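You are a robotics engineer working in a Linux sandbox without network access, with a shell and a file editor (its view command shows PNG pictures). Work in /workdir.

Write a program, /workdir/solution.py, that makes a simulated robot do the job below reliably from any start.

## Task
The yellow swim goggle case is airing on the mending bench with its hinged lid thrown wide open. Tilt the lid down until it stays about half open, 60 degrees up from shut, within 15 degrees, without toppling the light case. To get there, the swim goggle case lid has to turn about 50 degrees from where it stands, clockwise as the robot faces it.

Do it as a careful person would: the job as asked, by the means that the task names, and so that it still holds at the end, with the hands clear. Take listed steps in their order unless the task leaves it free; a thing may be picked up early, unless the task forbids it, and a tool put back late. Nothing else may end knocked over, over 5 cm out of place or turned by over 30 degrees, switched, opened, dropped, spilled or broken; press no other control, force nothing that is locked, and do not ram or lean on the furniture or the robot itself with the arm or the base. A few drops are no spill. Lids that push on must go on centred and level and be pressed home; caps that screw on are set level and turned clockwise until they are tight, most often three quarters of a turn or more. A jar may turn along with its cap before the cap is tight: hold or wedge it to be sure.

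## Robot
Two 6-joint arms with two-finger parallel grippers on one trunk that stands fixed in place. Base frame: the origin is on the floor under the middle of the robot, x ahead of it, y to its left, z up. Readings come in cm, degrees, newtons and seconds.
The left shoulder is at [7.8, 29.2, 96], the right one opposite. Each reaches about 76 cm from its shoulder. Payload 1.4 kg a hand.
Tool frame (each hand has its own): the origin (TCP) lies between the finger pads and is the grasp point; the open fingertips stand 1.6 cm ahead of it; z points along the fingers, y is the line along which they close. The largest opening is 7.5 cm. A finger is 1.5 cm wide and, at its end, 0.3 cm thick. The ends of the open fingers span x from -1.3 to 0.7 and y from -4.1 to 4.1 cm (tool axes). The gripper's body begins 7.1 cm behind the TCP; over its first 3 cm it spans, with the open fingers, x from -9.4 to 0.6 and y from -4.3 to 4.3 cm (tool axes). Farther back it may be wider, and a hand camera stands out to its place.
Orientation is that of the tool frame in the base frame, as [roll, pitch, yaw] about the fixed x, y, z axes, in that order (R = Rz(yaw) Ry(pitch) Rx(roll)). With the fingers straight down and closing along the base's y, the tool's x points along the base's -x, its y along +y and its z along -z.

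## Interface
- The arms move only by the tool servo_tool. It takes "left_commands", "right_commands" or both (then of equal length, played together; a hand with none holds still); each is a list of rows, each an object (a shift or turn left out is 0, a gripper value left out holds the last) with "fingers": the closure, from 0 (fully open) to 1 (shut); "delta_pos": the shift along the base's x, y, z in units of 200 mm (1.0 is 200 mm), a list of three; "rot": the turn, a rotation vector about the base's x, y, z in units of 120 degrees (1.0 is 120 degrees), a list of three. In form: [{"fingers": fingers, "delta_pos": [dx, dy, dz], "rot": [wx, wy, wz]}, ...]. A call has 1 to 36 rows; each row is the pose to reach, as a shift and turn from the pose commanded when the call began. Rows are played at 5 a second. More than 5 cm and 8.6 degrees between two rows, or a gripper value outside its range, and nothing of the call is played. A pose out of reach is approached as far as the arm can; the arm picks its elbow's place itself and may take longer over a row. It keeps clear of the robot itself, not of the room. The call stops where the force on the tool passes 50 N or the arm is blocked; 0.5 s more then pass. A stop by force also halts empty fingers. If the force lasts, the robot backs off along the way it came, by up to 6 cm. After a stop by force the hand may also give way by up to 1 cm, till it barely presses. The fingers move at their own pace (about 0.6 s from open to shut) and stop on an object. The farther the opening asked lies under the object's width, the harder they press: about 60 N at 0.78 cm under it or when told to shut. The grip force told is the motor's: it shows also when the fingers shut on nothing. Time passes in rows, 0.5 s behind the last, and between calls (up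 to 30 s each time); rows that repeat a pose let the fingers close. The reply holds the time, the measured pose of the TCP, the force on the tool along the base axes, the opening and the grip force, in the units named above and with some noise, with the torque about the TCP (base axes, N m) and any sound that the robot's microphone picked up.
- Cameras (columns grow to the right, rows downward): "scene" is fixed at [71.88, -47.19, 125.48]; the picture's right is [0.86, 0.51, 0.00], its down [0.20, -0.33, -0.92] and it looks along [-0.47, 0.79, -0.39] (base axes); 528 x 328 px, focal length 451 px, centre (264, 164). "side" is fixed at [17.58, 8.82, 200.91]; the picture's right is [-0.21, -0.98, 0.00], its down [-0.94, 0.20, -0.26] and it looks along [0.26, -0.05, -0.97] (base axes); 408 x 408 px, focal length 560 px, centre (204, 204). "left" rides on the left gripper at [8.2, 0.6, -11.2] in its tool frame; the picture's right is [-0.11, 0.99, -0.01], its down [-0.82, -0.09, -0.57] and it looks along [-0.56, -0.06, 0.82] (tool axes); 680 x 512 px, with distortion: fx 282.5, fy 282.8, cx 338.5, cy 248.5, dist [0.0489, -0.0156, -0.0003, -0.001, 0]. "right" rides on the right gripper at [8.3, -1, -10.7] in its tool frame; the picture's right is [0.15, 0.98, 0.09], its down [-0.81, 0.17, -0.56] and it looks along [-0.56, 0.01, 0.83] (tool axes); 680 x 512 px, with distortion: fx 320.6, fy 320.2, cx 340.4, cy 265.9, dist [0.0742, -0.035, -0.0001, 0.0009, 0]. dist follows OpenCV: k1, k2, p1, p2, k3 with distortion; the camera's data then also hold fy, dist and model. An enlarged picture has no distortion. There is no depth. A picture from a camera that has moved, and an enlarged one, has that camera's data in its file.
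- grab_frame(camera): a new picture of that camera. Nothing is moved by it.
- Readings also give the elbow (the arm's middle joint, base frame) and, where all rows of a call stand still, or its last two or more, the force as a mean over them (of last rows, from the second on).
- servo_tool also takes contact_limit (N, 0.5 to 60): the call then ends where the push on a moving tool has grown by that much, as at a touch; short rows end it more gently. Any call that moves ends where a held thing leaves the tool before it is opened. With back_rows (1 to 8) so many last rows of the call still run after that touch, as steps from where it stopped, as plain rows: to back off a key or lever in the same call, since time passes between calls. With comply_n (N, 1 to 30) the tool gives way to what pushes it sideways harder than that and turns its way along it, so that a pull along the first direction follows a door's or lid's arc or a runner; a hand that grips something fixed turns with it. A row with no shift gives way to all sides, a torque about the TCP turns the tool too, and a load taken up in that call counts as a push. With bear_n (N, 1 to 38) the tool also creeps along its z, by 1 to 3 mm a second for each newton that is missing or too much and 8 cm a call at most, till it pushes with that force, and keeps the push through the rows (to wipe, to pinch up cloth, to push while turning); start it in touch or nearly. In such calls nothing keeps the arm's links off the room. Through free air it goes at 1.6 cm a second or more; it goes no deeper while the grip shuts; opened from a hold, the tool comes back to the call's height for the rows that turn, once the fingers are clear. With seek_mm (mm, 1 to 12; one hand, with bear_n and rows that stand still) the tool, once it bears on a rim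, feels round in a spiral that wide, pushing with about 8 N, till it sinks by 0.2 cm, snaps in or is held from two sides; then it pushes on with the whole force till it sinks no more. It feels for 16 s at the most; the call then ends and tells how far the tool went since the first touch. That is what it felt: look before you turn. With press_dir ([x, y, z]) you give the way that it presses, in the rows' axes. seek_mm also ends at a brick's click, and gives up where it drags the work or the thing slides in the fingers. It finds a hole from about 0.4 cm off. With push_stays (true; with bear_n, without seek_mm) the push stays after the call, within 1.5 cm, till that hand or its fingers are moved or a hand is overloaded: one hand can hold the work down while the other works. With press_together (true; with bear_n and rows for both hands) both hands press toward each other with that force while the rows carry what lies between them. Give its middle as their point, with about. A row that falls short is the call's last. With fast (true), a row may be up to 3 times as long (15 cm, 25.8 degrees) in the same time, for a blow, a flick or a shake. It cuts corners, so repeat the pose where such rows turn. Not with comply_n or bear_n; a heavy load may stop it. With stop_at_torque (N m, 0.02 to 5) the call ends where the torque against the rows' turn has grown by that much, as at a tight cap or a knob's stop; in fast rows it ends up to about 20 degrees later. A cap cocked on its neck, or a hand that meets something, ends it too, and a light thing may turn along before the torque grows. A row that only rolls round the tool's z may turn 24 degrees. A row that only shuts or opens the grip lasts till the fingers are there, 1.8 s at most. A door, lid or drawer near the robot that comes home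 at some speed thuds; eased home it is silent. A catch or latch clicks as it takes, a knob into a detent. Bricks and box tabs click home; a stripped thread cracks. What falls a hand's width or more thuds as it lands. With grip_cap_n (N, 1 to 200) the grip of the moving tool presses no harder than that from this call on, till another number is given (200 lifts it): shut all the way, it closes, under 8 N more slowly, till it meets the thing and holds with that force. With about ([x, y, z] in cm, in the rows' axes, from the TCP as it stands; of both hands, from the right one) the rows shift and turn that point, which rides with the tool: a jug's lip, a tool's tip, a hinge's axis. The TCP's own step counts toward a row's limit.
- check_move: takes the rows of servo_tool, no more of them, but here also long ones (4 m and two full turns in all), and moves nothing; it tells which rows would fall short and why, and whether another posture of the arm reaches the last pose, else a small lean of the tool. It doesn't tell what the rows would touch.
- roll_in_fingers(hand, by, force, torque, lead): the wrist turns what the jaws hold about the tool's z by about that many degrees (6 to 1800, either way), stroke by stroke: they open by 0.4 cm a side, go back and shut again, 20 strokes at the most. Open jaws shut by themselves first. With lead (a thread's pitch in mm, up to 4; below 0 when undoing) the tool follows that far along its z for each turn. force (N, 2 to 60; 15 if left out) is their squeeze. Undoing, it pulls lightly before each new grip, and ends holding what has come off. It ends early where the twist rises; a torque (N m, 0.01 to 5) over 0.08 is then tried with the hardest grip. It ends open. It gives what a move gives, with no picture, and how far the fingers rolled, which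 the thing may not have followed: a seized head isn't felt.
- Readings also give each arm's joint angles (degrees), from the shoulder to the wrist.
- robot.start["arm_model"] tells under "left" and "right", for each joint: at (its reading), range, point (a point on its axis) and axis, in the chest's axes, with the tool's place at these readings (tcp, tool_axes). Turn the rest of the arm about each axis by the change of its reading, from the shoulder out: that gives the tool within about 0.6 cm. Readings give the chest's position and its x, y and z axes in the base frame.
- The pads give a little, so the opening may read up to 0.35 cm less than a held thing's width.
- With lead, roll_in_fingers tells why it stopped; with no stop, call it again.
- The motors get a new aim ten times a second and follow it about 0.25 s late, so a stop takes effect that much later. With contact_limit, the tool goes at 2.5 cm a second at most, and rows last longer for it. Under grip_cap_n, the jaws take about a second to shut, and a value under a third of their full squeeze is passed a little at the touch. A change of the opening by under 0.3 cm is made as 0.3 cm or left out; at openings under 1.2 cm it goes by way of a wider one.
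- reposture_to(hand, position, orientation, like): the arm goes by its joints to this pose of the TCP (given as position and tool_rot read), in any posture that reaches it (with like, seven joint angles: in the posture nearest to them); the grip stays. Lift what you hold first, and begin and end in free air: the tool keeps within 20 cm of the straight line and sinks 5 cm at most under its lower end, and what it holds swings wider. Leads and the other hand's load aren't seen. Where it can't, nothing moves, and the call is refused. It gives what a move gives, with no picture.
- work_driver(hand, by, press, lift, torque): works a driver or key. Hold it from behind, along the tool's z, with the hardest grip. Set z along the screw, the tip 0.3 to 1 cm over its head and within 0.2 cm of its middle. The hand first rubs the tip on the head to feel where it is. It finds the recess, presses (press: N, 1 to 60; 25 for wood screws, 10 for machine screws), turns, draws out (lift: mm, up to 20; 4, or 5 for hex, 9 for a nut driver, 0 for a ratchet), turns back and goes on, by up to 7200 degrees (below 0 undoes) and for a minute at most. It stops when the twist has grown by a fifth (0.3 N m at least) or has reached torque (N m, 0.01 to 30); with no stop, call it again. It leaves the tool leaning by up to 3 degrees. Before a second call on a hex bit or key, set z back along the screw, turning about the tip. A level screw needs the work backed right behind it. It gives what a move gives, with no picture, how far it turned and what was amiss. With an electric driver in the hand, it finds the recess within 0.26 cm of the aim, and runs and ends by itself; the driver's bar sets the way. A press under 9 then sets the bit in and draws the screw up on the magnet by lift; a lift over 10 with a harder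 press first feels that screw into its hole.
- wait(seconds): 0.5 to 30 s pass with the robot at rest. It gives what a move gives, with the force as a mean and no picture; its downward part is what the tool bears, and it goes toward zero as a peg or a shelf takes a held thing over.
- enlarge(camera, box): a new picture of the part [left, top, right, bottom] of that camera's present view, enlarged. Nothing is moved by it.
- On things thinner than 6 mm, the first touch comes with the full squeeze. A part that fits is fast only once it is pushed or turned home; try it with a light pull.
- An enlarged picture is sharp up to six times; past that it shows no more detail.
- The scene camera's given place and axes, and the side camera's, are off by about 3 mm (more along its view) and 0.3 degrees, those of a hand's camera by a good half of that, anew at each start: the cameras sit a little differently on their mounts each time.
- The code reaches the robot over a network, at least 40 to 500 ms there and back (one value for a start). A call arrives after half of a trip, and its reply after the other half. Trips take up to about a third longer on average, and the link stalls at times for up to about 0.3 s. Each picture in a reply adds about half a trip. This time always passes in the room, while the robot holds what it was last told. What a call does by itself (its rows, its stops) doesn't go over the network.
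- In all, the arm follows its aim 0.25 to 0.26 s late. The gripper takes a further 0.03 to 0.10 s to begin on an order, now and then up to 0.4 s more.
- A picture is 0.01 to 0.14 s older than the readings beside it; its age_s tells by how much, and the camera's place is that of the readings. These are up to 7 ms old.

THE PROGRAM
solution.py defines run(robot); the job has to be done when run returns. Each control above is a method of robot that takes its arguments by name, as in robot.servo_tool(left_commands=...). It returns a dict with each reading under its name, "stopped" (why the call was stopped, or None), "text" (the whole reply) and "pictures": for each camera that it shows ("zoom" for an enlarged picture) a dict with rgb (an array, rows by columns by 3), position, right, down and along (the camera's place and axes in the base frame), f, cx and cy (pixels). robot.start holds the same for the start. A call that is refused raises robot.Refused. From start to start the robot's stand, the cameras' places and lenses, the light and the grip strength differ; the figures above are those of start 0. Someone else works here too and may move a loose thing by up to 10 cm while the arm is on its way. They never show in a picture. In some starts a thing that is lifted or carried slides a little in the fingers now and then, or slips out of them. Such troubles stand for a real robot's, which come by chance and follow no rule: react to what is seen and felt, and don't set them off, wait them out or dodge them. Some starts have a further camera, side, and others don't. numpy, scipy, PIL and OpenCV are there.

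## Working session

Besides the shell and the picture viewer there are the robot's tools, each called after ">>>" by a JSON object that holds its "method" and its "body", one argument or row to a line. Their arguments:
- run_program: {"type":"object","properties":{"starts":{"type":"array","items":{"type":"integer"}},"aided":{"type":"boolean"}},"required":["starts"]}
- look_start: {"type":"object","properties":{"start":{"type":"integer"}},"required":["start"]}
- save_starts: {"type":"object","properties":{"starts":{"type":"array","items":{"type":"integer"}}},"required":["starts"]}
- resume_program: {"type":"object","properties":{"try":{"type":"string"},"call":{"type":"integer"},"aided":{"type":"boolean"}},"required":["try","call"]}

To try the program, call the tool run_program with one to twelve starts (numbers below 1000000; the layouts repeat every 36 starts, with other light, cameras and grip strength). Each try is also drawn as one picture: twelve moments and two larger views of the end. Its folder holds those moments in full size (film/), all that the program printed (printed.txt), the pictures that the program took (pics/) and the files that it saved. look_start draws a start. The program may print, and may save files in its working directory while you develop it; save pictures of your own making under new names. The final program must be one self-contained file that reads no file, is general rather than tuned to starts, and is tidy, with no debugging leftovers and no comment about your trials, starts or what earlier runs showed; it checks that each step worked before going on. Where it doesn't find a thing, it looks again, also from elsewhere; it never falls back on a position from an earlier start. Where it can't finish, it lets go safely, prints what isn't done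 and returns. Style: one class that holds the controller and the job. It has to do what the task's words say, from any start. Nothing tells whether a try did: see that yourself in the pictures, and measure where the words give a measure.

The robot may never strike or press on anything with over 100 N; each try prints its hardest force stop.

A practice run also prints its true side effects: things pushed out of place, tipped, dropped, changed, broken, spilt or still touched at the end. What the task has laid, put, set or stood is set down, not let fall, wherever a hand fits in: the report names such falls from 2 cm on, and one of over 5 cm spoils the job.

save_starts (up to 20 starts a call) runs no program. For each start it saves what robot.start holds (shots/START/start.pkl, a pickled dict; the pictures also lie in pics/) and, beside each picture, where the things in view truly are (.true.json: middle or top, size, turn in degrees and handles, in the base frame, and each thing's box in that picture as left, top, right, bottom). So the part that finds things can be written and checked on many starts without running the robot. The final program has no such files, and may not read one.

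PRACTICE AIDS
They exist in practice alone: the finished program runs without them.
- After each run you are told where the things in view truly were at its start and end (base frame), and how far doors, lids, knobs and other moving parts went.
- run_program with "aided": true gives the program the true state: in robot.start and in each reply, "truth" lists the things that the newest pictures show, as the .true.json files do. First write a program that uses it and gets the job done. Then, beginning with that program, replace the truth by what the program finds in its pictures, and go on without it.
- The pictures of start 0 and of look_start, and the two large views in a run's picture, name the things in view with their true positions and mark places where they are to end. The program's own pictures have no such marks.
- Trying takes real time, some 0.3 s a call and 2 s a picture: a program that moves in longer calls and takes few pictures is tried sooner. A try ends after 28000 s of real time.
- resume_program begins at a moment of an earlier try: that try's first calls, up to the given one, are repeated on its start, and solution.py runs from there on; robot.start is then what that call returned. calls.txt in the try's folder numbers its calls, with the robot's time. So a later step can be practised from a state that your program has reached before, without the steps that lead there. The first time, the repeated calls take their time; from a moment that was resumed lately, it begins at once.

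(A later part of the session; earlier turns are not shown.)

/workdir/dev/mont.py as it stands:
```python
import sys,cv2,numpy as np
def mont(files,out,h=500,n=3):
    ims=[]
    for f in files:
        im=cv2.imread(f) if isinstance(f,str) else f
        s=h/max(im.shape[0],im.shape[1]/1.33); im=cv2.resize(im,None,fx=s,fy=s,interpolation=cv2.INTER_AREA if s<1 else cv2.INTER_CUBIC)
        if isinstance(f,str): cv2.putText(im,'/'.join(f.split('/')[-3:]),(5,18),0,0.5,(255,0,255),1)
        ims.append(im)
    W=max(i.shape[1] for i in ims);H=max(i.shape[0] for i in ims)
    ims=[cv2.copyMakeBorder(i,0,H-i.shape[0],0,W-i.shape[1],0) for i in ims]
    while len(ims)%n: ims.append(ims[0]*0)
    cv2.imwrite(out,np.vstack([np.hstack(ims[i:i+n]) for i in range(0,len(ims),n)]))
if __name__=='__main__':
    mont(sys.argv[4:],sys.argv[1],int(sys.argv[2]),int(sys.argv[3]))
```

>>> {"method": "run_program", "body": {
  "starts": [20,21,22,23,24,25,26,27,28,29,30]
}}

```text
start 20: the program ran to its end; ended at 151 s after 101 calls; force stops 0; side effects: none; picture: runs/019_start20/film.png
truly, at the start (base frame, cm): swim goggle case lid middle [58.7, 0.6, 100.7], turned to 110.0 degrees (shut 0.0, open 110.0); toilet roll middle [56.7, -25.0, 100.3], turned -64.0 degrees; swim goggle case middle [61.5, -3.8, 96.8], turned 33.0 degrees; iron-on patch middle [71.2, 37.0, 95.0], turned -107.0 degrees; empty bobbin middle [74.2, -30.7, 95.5], turned 122.0 degrees
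truly, at the end (base frame, cm): swim goggle case lid middle [60.0, -1.4, 102.0], turned to 61.8 degrees (shut 0.0, open 110.0); toilet roll middle [56.7, -25.0, 100.3], turned -64.0 degrees
truly, parts that move: swim goggle case lid turns from 0 (shut) to 110 (open) degrees: 110 at the start, 61.8 to 110 on the way, 61.8 at the end; stitch count dial turns from 0 (shut) to 90 (open) degrees: 0 at the start, 0 to 0 on the way, 0 at the end; sewing machine power switch turns from -10 (shut) to 10 (open) degrees: -10 at the start, -10 to -10 on the way, -10 at the end; sewing machine run switch turns from -10 (shut) to 10 (open) degrees: -10 at the start, -10 to -10 on the way, -10 at the end; shuttle cover turns from 0 (shut) to 80 (open) degrees: -0 at the start, -0 to -0 on the way, -0 at the end; thread tension dial turns from 0 (shut) to 180 (open) degrees: 90 at the start, 90 to 90 on the way, 90 at the end
Done: the lid stands 64 degrees open; 60 were asked for.

start 21: the program ran to its end; ended at 117 s after 106 calls; force stops 0; side effects: none; picture: runs/019_start21/film.png
truly, at the start (base frame, cm): swim goggle case lid middle [49.6, 8.3, 86.7], turned to 110.0 degrees (shut 0.0, open 110.0); softener bottle middle [51.5, 25.1, 91.7], turned 119.0 degrees; swim goggle case middle [53.2, 4.5, 82.8], turned 43.0 degrees; thread spool middle [61.2, -14.3, 83.3], turned -145.0 degrees
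truly, at the end (base frame, cm): swim goggle case lid middle [51.1, 6.6, 88.0], turned to 63.6 degrees (shut 0.0, open 110.0); softener bottle middle [51.5, 25.1, 91.7], turned 119.0 degrees
truly, parts that move: swim goggle case lid turns from 0 (shut) to 110 (open) degrees: 110 at the start, 63.5 to 110 on the way, 63.6 at the end; sewing machine power switch turns from -10 (shut) to 10 (open) degrees: -10 at the start, -10 to -10 on the way, -10 at the end; sewing machine run switch turns from -10 (shut) to 10 (open) degrees: -10 at the start, -10 to -10 on the way, -10 at the end; stitch count dial turns from 0 (shut) to 90 (open) degrees: 0 at the start, 0 to 0 on the way, 0 at the end; shuttle cover turns from 0 (shut) to 80 (open) degrees: -0 at the start, -0 to -0 on the way, -0 at the end
Done: the lid stands 66 degrees open; 60 were asked for.

start 22: the program ran to its end; ended at 112 s after 102 calls; force stops 0; side effects: none; picture: runs/019_start22/film.png
truly, at the start (base frame, cm): swim goggle case lid middle [57.7, 1.7, 93.5], turned to 106.1 degrees (shut 0.0, open 110.0); wool wash bottle middle [52.0, 25.1, 96.9], turned -162.0 degrees; contact lenses box middle [53.7, -24.1, 93.9], turned 7.0 degrees; thread spool middle [66.0, -20.2, 89.4], turned -166.0 degrees; sewing tape measure middle [70.3, -32.8, 87.6], turned -95.0 degrees; thread spool middle [67.8, -14.0, 89.4], turned 168.0 degrees; swim goggle case middle [62.0, -1.9, 89.0], turned 51.0 degrees; iron-on patch middle [72.7, 39.7, 87.0], turned -130.0 degrees
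truly, at the end (base frame, cm): swim goggle case lid middle [59.7, 0.1, 94.7], turned to 61.0 degrees (shut 0.0, open 110.0); contact lenses box middle [53.7, -24.1, 93.9], turned 7.0 degrees; wool wash bottle middle [52.0, 25.1, 96.9], turned -162.0 degrees
truly, parts that move: swim goggle case lid turns from 0 (shut) to 110 (open) degrees: 106.1 at the start, 61 to 106.2 on the way, 61 at the end; sewing machine power switch turns from -10 (shut) to 10 (open) degrees: -10 at the start, -10 to -10 on the way, -10 at the end; stitch count dial turns from 0 (shut) to 90 (open) degrees: 0 at the start, 0 to 0 on the way, 0 at the end; sewing machine run switch turns from -10 (shut) to 10 (open) degrees: -10 at the start, -10 to -10 on the way, -10 at the end
Done: the lid stands 62 degrees open; 60 were asked for.

start 23: the program ran to its end; ended at 126 s after 101 calls; force stops 0; side effects: none; picture: runs/019_start23/film.png
truly, at the start (base frame, cm): swim goggle case lid middle [53.6, -15.8, 95.2], turned to 110.0 degrees (shut 0.0, open 110.0); swim goggle case middle [59.2, -15.0, 91.0], turned 97.0 degrees; thread spool middle [66.7, -25.1, 91.5], turned 140.0 degrees; sewing tape measure middle [66.3, -47.7, 89.7], turned -98.0 degrees; empty bobbin middle [71.8, -33.1, 89.5], turned 147.0 degrees; thread spool middle [73.7, -38.9, 91.5], turned 144.0 degrees
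truly, at the end (base frame, cm): swim goggle case lid middle [56.3, -15.6, 96.6], turned to 61.3 degrees (shut 0.0, open 110.0); swim goggle case middle [59.3, -15.1, 91.0], turned 98.0 degrees
truly, parts that move: swim goggle case lid turns from 0 (shut) to 110 (open) degrees: 110 at the start, 61.3 to 110 on the way, 61.3 at the end; stitch count dial turns from 0 (shut) to 90 (open) degrees: 0 at the start, 0 to 0 on the way, 0 at the end; shuttle cover turns from 0 (shut) to 80 (open) degrees: -0 at the start, -0 to -0 on the way, -0 at the end; sewing machine power switch turns from -10 (shut) to 10 (open) degrees: -10 at the start, -10 to -10 on the way, -10 at the end; sewing machine run switch turns from -10 (shut) to 10 (open) degrees: -10 at the start, -10 to -10 on the way, -10 at the end; thread tension dial turns from 0 (shut) to 180 (open) degrees: 90 at the start, 90 to 90 on the way, 90 at the end
Done: the lid stands 62 degrees open; 60 were asked for.

start 24: the program ran to its end; ended at 143 s after 101 calls; force stops 0; side effects: none; picture: runs/019_start24/film.png
truly, at the start (base frame, cm): swim goggle case lid middle [57.7, -11.9, 88.7], turned to 110.0 degrees (shut 0.0, open 110.0); thread spool middle [63.8, -31.5, 85.0], turned 120.0 degrees; thread spool middle [67.0, -26.1, 85.0], turned -161.0 degrees; swim goggle case middle [62.6, -14.4, 84.6], turned 63.0 degrees; hair gel tube middle [60.2, 9.7, 89.9], turned -40.0 degrees; empty bobbin middle [70.2, -34.9, 83.1], turned -152.0 degrees; iron-on patch middle [71.3, 26.3, 82.7], turned -122.0 degrees; size tab middle [76.3, -23.1, 82.6], turned -165.0 degrees; coat button middle [70.7, -9.0, 82.7], turned -151.0 degrees; sewing tape measure middle [74.1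, -47.7, 83.3], turned -131.0 degrees; lint roller middle [68.2, -62.1, 85.2], turned 160.0 degrees; empty bobbin middle [78.9, -34.6, 83.1], turned 126.0 degrees; coat button middle [74.7, -9.0, 82.7], turned 165.0 degrees; iron-on patch middle [82.3, 23.6, 82.7], turned 118.0 degrees; denim offcut middle [80.7, 44.3, 82.8], its own corners [[74.4, 52.5, 82.7], [72.8, 38.4, 82.8], [86.8, 36.4, 82.7], [88.4, 50.4, 82.8]], 100% lying open
truly, at the end (base frame, cm): swim goggle case lid middle [60.0, -13.1, 90.0], turned to 59.7 degrees (shut 0.0, open 110.0)
truly, parts that move: swim goggle case lid turns from 0 (shut) to 110 (open) degrees: 110 at the start, 59.7 to 110 on the way, 59.7 at the end; sewing machine power switch turns from -10 (shut) to 10 (open) degrees: -10 at the start, -10 to -10 on the way, -10 at the end; stitch count dial turns from 0 (shut) to 90 (open) degrees: 0 at the start, 0 to 0 on the way, 0 at the end; sewing machine run switch turns from -10 (shut) to 10 (open) degrees: -10 at the start, -10 to -10 on the way, -10 at the end
Done: the lid stands 61 degrees open; 60 were asked for.

start 25: the program ran to its end; ended at 122 s after 102 calls; force stops 0; side effects: none; picture: runs/019_start25/film.png
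truly, at the start (base frame, cm): swim goggle case lid middle [51.9, 4.1, 92.8], turned to 110.0 degrees (shut 0.0, open 110.0); toilet roll middle [52.9, 27.6, 91.5], turned 154.0 degrees; thread spool middle [67.2, -20.5, 89.1], turned 131.0 degrees; size tab middle [70.9, -13.6, 86.6], turned -137.0 degrees; sewing tape measure middle [74.3, -40.5, 87.3], turned -70.0 degrees; swim goggle case middle [57.2, 2.4, 88.6], turned 72.0 degrees; lint roller middle [74.9, -54.6, 89.3], turned 143.0 degrees; coat button middle [69.0, -1.7, 86.7], turned 162.0 degrees
truly, at the end (base frame, cm): swim goggle case lid middle [54.4, 3.3, 94.1], turned to 60.3 degrees (shut 0.0, open 110.0); toilet roll middle [52.9, 27.6, 91.5], turned 154.0 degrees
truly, parts that move: swim goggle case lid turns from 0 (shut) to 110 (open) degrees: 110 at the start, 60.3 to 110 on the way, 60.3 at the end; sewing machine power switch turns from -10 (shut) to 10 (open) degrees: -10 at the start, -10 to -10 on the way, -10 at the end; stitch count dial turns from 0 (shut) to 90 (open) degrees: 0 at the start, 0 to 0 on the way, 0 at the end; sewing machine run switch turns from -10 (shut) to 10 (open) degrees: -10 at the start, -10 to -10 on the way, -10 at the end; shuttle cover turns from 0 (shut) to 80 (open) degrees: -0 at the start, -0 to -0 on the way, -0 at the end
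Done: the lid stands 61 degrees open; 60 were asked for.

start 26: the program ran to its end; ended at 108 s after 101 calls; force stops 0; side effects: none; picture: runs/019_start26/film.png
truly, at the start (base frame, cm): swim goggle case lid middle [46.5, -2.2, 93.4], turned to 110.0 degrees (shut 0.0, open 110.0); tampons box middle [57.0, 21.2, 93.8], turned 136.0 degrees; thread spool middle [58.0, -16.9, 90.4], turned -168.0 degrees; swim goggle case middle [49.9, 1.5, 89.7], turned 137.0 degrees; lint roller middle [64.6, -43.3, 90.3], turned -152.0 degrees; thread spool middle [64.5, -24.5, 90.4], turned 142.0 degrees; iron-on patch middle [66.5, 32.3, 88.0], turned -167.0 degrees; empty bobbin middle [67.9, -15.7, 88.5], turned -157.0 degrees; sewing tape measure middle [70.9, -27.6, 88.6], turned -72.0 degrees; iron-on patch middle [74.6, 31.3, 88.0], turned 139.0 degrees; cocktail napkin middle [72.5, 13.4, 87.9], its own corners [[65.2, 23.1, 87.9], [62.8, 6.7, 87.9], [79.3, 4.1, 88.0], [81.7, 20.6, 88.0]], 100% lying open
truly, at the end (base frame, cm): swim goggle case lid middle [48.1, -0.5, 94.6], turned to 61.0 degrees (shut 0.0, open 110.0); tampons box middle [57.0, 21.2, 93.8], turned 136.0 degrees; swim goggle case middle [50.0, 1.5, 89.7], turned 137.0 degrees; thread spool middle [58.0, -16.9, 90.4], turned -168.0 degrees
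truly, parts that move: swim goggle case lid turns from 0 (shut) to 110 (open) degrees: 110 at the start, 61 to 110 on the way, 61 at the end; shuttle cover turns from 0 (shut) to 80 (open) degrees: -0 at the start, -0 to -0 on the way, -0 at the end; stitch count dial turns from 0 (shut) to 90 (open) degrees: 0 at the start, 0 to 0 on the way, 0 at the end; thread tension dial turns from 0 (shut) to 180 (open) degrees: 90 at the start, 90 to 90 on the way, 90 at the end; sewing machine power switch turns from -10 (shut) to 10 (open) degrees: -10 at the start, -10 to -10 on the way, -10 at the end
Done: the lid stands 63 degrees open; 60 were asked for.

start 27: the program ran to its end; ended at 117 s after 102 calls; force stops 0; side effects: none; picture: runs/019_start27/film.png
truly, at the start (base frame, cm): swim goggle case lid middle [49.5, -1.8, 91.9], turned to 110.0 degrees (shut 0.0, open 110.0); roll-on deodorant middle [54.3, 21.4, 91.0], turned 124.0 degrees; toilet roll middle [53.4, -23.6, 91.1], turned 104.0 degrees; swim goggle case middle [54.6, -1.0, 88.0], turned 99.0 degrees; thread spool middle [65.5, -29.2, 88.6], turned 148.0 degrees; denim offcut middle [74.4, 47.6, 86.3], its own corners [[68.0, 55.1, 86.2], [67.1, 41.7, 86.3], [80.5, 40.3, 86.2], [81.4, 53.7, 86.3]], 100% lying open; cocktail napkin middle [73.4, 8.6, 86.2], its own corners [[65.8, 18.6, 86.2], [63.4, 1.5, 86.2], [80.5, -1.1, 86.2], [82.9, 16.0, 86.2]], 100% lying open; lint roller middle [69.0, -49.8, 88.6], turned 148.0 degrees; thread spool middle [70.0, -21.8, 88.6], turned -178.0 degrees; empty bobbin middle [71.3, -29.1, 86.7], turned 148.0 degrees; sewing tape measure middle [72.2, -38.8, 86.9], turned -113.0 degrees; size tab middle [66.5, -6.2, 86.2],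 turned -69.0 degrees; empty bobbin middle [74.9, -26.1, 86.7], turned 139.0 degrees
truly, at the end (base frame, cm): swim goggle case lid middle [51.8, -1.6, 93.1], turned to 64.1 degrees (shut 0.0, open 110.0); toilet roll middle [53.4, -23.6, 91.1], turned 104.0 degrees; roll-on deodorant middle [54.3, 21.4, 91.0], turned 124.0 degrees
truly, parts that move: swim goggle case lid turns from 0 (shut) to 110 (open) degrees: 110 at the start, 64.1 to 110 on the way, 64.1 at the end; thread tension dial turns from 0 (shut) to 180 (open) degrees: 90 at the start, 90 to 90 on the way, 90 at the end; shuttle cover turns from 0 (shut) to 80 (open) degrees: -0 at the start, -0 to -0 on the way, -0 at the end; stitch count dial turns from 0 (shut) to 90 (open) degrees: 0 at the start, 0 to 0 on the way, 0 at the end; needle bar slides from 0 (shut) to 14 (open) mm: -0 at the start, -0 to -0 on the way, -0 at the end; sewing machine run switch turns from -10 (shut) to 10 (open) degrees: -10 at the start, -10 to -10 on the way, -10 at the end; sewing machine power switch turns from -10 (shut) to 10 (open) degrees: -10 at the start, -10 to -10 on the way, -10 at the end
Done: the lid stands 65 degrees open; 60 were asked for.

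start 28: the program ran to its end; ended at 132 s after 116 calls; force stops 0; side effects: none; picture: runs/019_start28/film.png
truly, at the start (base frame, cm): swim goggle case lid middle [52.3, 10.5, 91.6], turned to 106.9 degrees (shut 0.0, open 110.0); floor soap bottle middle [55.0, 32.7, 97.6], turned 101.0 degrees; roll-on deodorant middle [55.6, -9.0, 91.0], turned 103.0 degrees; thread spool middle [66.0, -20.9, 88.7], turned -141.0 degrees; thread spool middle [61.7, -11.6, 88.7], turned -156.0 degrees; lint roller middle [73.3, -38.2, 88.5], turned -158.0 degrees; swim goggle case middle [56.8, 9.5, 87.9], turned 78.0 degrees; sewing tape measure middle [72.9, -24.1, 86.9], turned -91.0 degrees; iron-on patch middle [63.8, 42.5, 86.3], turned -136.0 degrees; empty bobbin middle [72.1, -12.5, 86.7], turned 160.0 degrees; hair spray can middle [66.9, -1.6, 96.5], turned 8.0 degrees; folded glasses middle [74.2, -53.0, 88.2], turned -83.0 degrees; size tab middle [65.2, 2.0, 86.2], turned -76.0 degrees; empty bobbin middle [74.3, -6.8, 86.7], turned 166.0 degrees; cocktail napkin middle [71.7, 18.6, 86.2], its own corners [[63.6, 27.2, 86.2], [63.0, 10.9, 86.2], [79.4, 10.2, 86.2], [80.0, 26.5, 86.2]], 100% lying open
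truly, at the end (base frame, cm): swim goggle case lid middle [54.4, 10.4, 92.5], turned to 65.2 degrees (shut 0.0, open 110.0); floor soap bottle middle [55.0, 32.7, 97.6], turned 101.0 degrees; roll-on deodorant middle [55.6, -9.0, 91.0], turned 103.0 degrees
truly, parts that move: swim goggle case lid turns from 0 (shut) to 110 (open) degrees: 106.9 at the start, 64.9 to 107.1 on the way, 65.2 at the end; stitch count dial turns from 0 (shut) to 90 (open) degrees: 0 at the start, 0 to 0 on the way, 0 at the end; sewing machine run switch turns from -10 (shut) to 10 (open) degrees: -10 at the start, -10 to -10 on the way, -10 at the end; sewing machine power switch turns from -10 (shut) to 10 (open) degrees: -10 at the start, -10 to -10 on the way, -10 at the end; shuttle cover turns from 0 (shut) to 80 (open) degrees: -0 at the start, -0 to -0 on the way, -0 at the end
Done: the lid stands 67 degrees open; 60 were asked for.

start 29: the program ran to its end; ended at 112 s after 106 calls; force stops 0; side effects: none; picture: runs/019_start29/film.png
truly, at the start (base frame, cm): swim goggle case lid middle [51.2, -4.6, 79.8], turned to 106.7 degrees (shut 0.0, open 110.0); thread spool middle [58.6, -26.9, 76.2], turned -140.0 degrees; thread spool middle [61.5, -18.1, 76.2], turned -146.0 degrees; swim goggle case middle [55.0, -1.5, 75.9], turned 129.0 degrees; size tab middle [68.7, -16.4, 74.1], turned -93.0 degrees; empty bobbin middle [71.0, -27.0, 74.5], turned 165.0 degrees; sewing tape measure middle [69.1, -33.6, 74.7], turned -177.0 degrees; lint roller middle [66.7, -49.8, 76.4], turned 157.0 degrees; empty bobbin middle [73.2, -18.8, 74.5], turned 141.0 degrees; coat button middle [73.0, -10.5, 74.1], turned -178.0 degrees
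truly, at the end (base frame, cm): swim goggle case lid middle [52.8, -3.3, 80.8], turned to 62.9 degrees (shut 0.0, open 110.0)
truly, parts that move: swim goggle case lid turns from 0 (shut) to 110 (open) degrees: 106.7 at the start, 62.9 to 106.8 on the way, 62.9 at the end; thread tension dial turns from 0 (shut) to 180 (open) degrees: 90 at the start, 90 to 90 on the way, 90 at the end; shuttle cover turns from 0 (shut) to 80 (open) degrees: -0 at the start, -0 to -0 on the way, -0 at the end; needle bar slides from 0 (shut) to 13 (open) mm: -0 at the start, -0 to -0 on the way, -0 at the end; stitch count dial turns from 0 (shut) to 90 (open) degrees: 0 at the start, 0 to 0 on the way, 0 at the end; sewing machine run switch turns from -10 (shut) to 10 (open) degrees: -10 at the start, -10 to -10 on the way, -10 at the end; sewing machine power switch turns from -10 (shut) to 10 (open) degrees: -10 at the start, -10 to -10 on the way, -10 at the end
Done: the lid stands 62 degrees open; 60 were asked for.

start 30: the program ran to its end; ended at 137 s after 106 calls; force stops 0; side effects: none; picture: runs/019_start30/film.png
truly, at the start (base frame, cm): swim goggle case lid middle [47.3, 3.0, 84.6], turned to 110.0 degrees (shut 0.0, open 110.0); toilet roll middle [53.9, -18.0, 83.4], turned 100.0 degrees; swim goggle case middle [52.4, 3.7, 80.8], turned 98.0 degrees; thread spool middle [64.7, -13.3, 81.2], turned 145.0 degrees; iron-on patch middle [64.1, 34.6, 79.0], turned -111.0 degrees
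truly, at the end (base frame, cm): swim goggle case lid middle [50.0, 3.2, 85.8], turned to 59.2 degrees (shut 0.0, open 110.0)
truly, parts that move: swim goggle case lid turns from 0 (shut) to 110 (open) degrees: 110 at the start, 59.2 to 110 on the way, 59.2 at the end; thread tension dial turns from 0 (shut) to 180 (open) degrees: 90 at the start, 90 to 90 on the way, 90 at the end; shuttle cover turns from 0 (shut) to 80 (open) degrees: -0 at the start, -0 to -0 on the way, -0 at the end; stitch count dial turns from 0 (shut) to 90 (open) degrees: 0 at the start, 0 to 0 on the way, 0 at the end; presser foot lever slides from 0 (shut) to 15 (open) mm: 0.3 at the start, 0.3 to 0.3 on the way, 0.3 at the end; sewing machine run switch turns from -10 (shut) to 10 (open) degrees: -10 at the start, -10 to -10 on the way, -10 at the end; sewing machine power switch turns from -10 (shut) to 10 (open) degrees: -10 at the start, -10 to -10 on the way, -10 at the end
Done: the lid stands 60 degrees open; 60 were asked for.
```

```bash
cd /workdir/dev && python3 - <<'E'
import cv2,glob
from mont import mont
ims=[]
for s in range(20,31):
    im=cv2.imread(sorted(glob.glob(f'../runs/019_start{s}/film/*'))[-1]); cv2.putText(im,str(s),(8,30),0,1,(0,255,255),2); ims.append(im)
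mont(ims,'m.jpg',300,4)
E
cmp main.py ../solution.py && echo same
```

```text
same
```

View /workdir/dev/m.jpg

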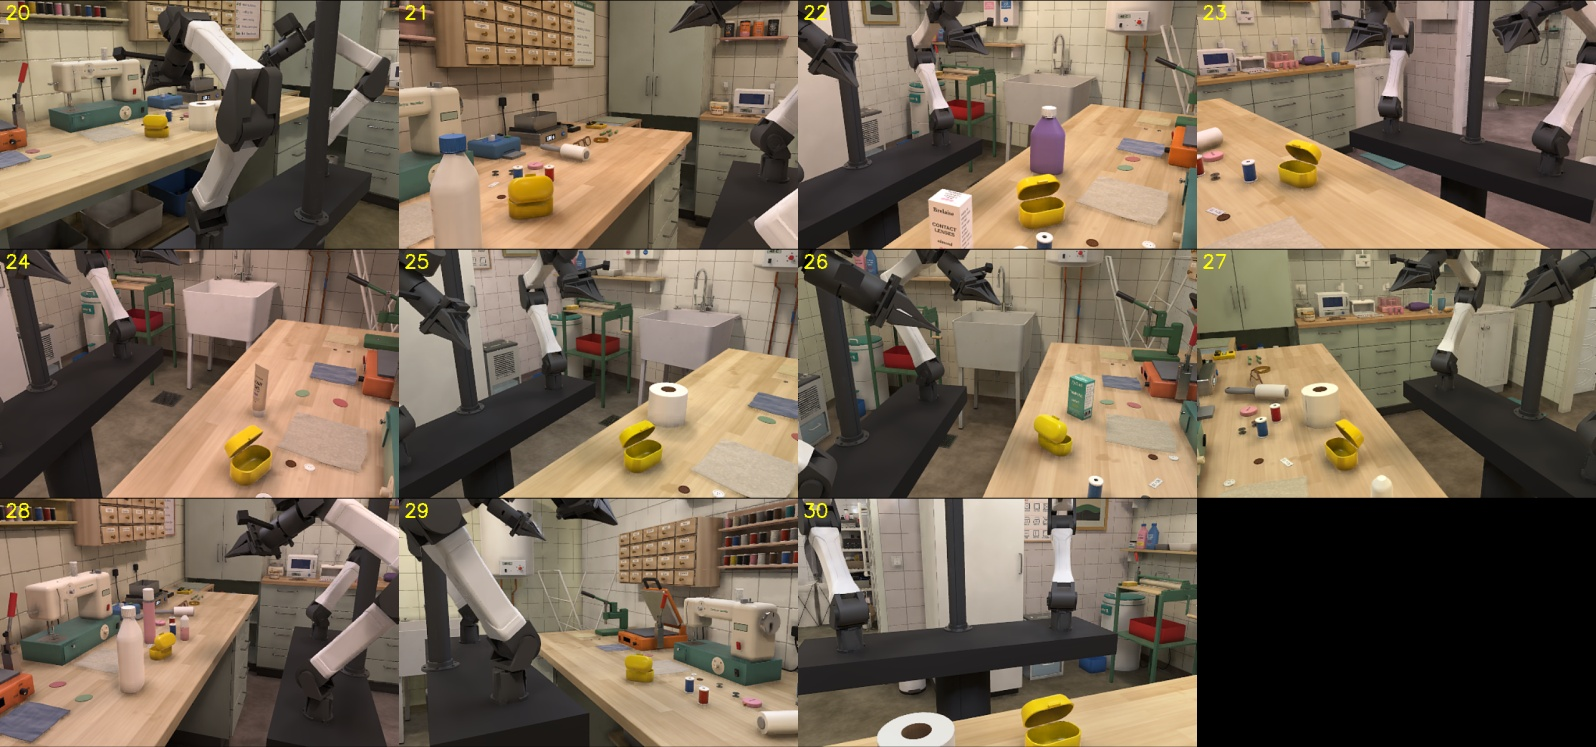

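View /workdir/runs/019_start28/film.png

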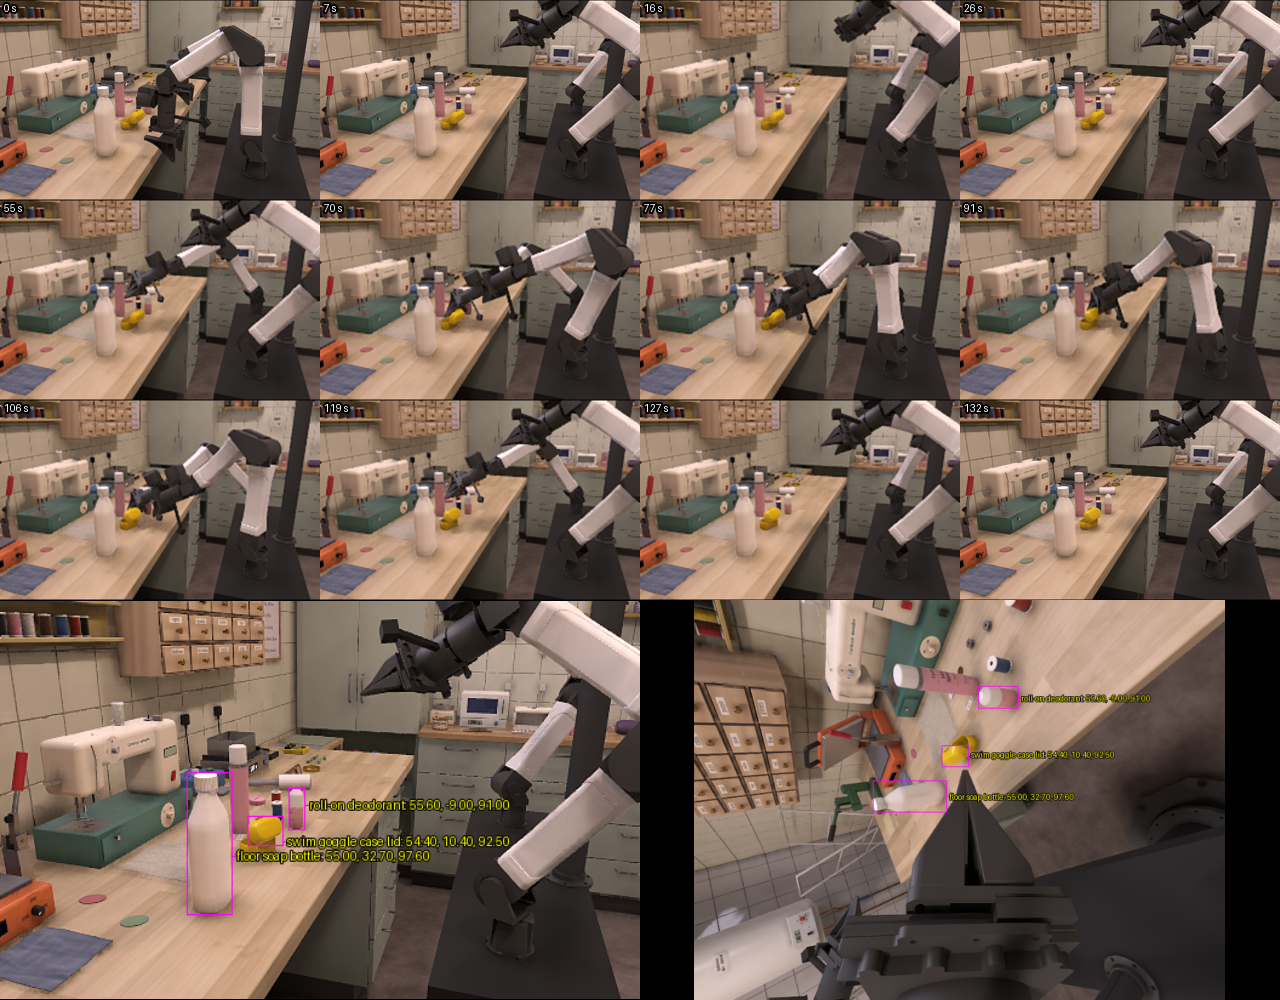

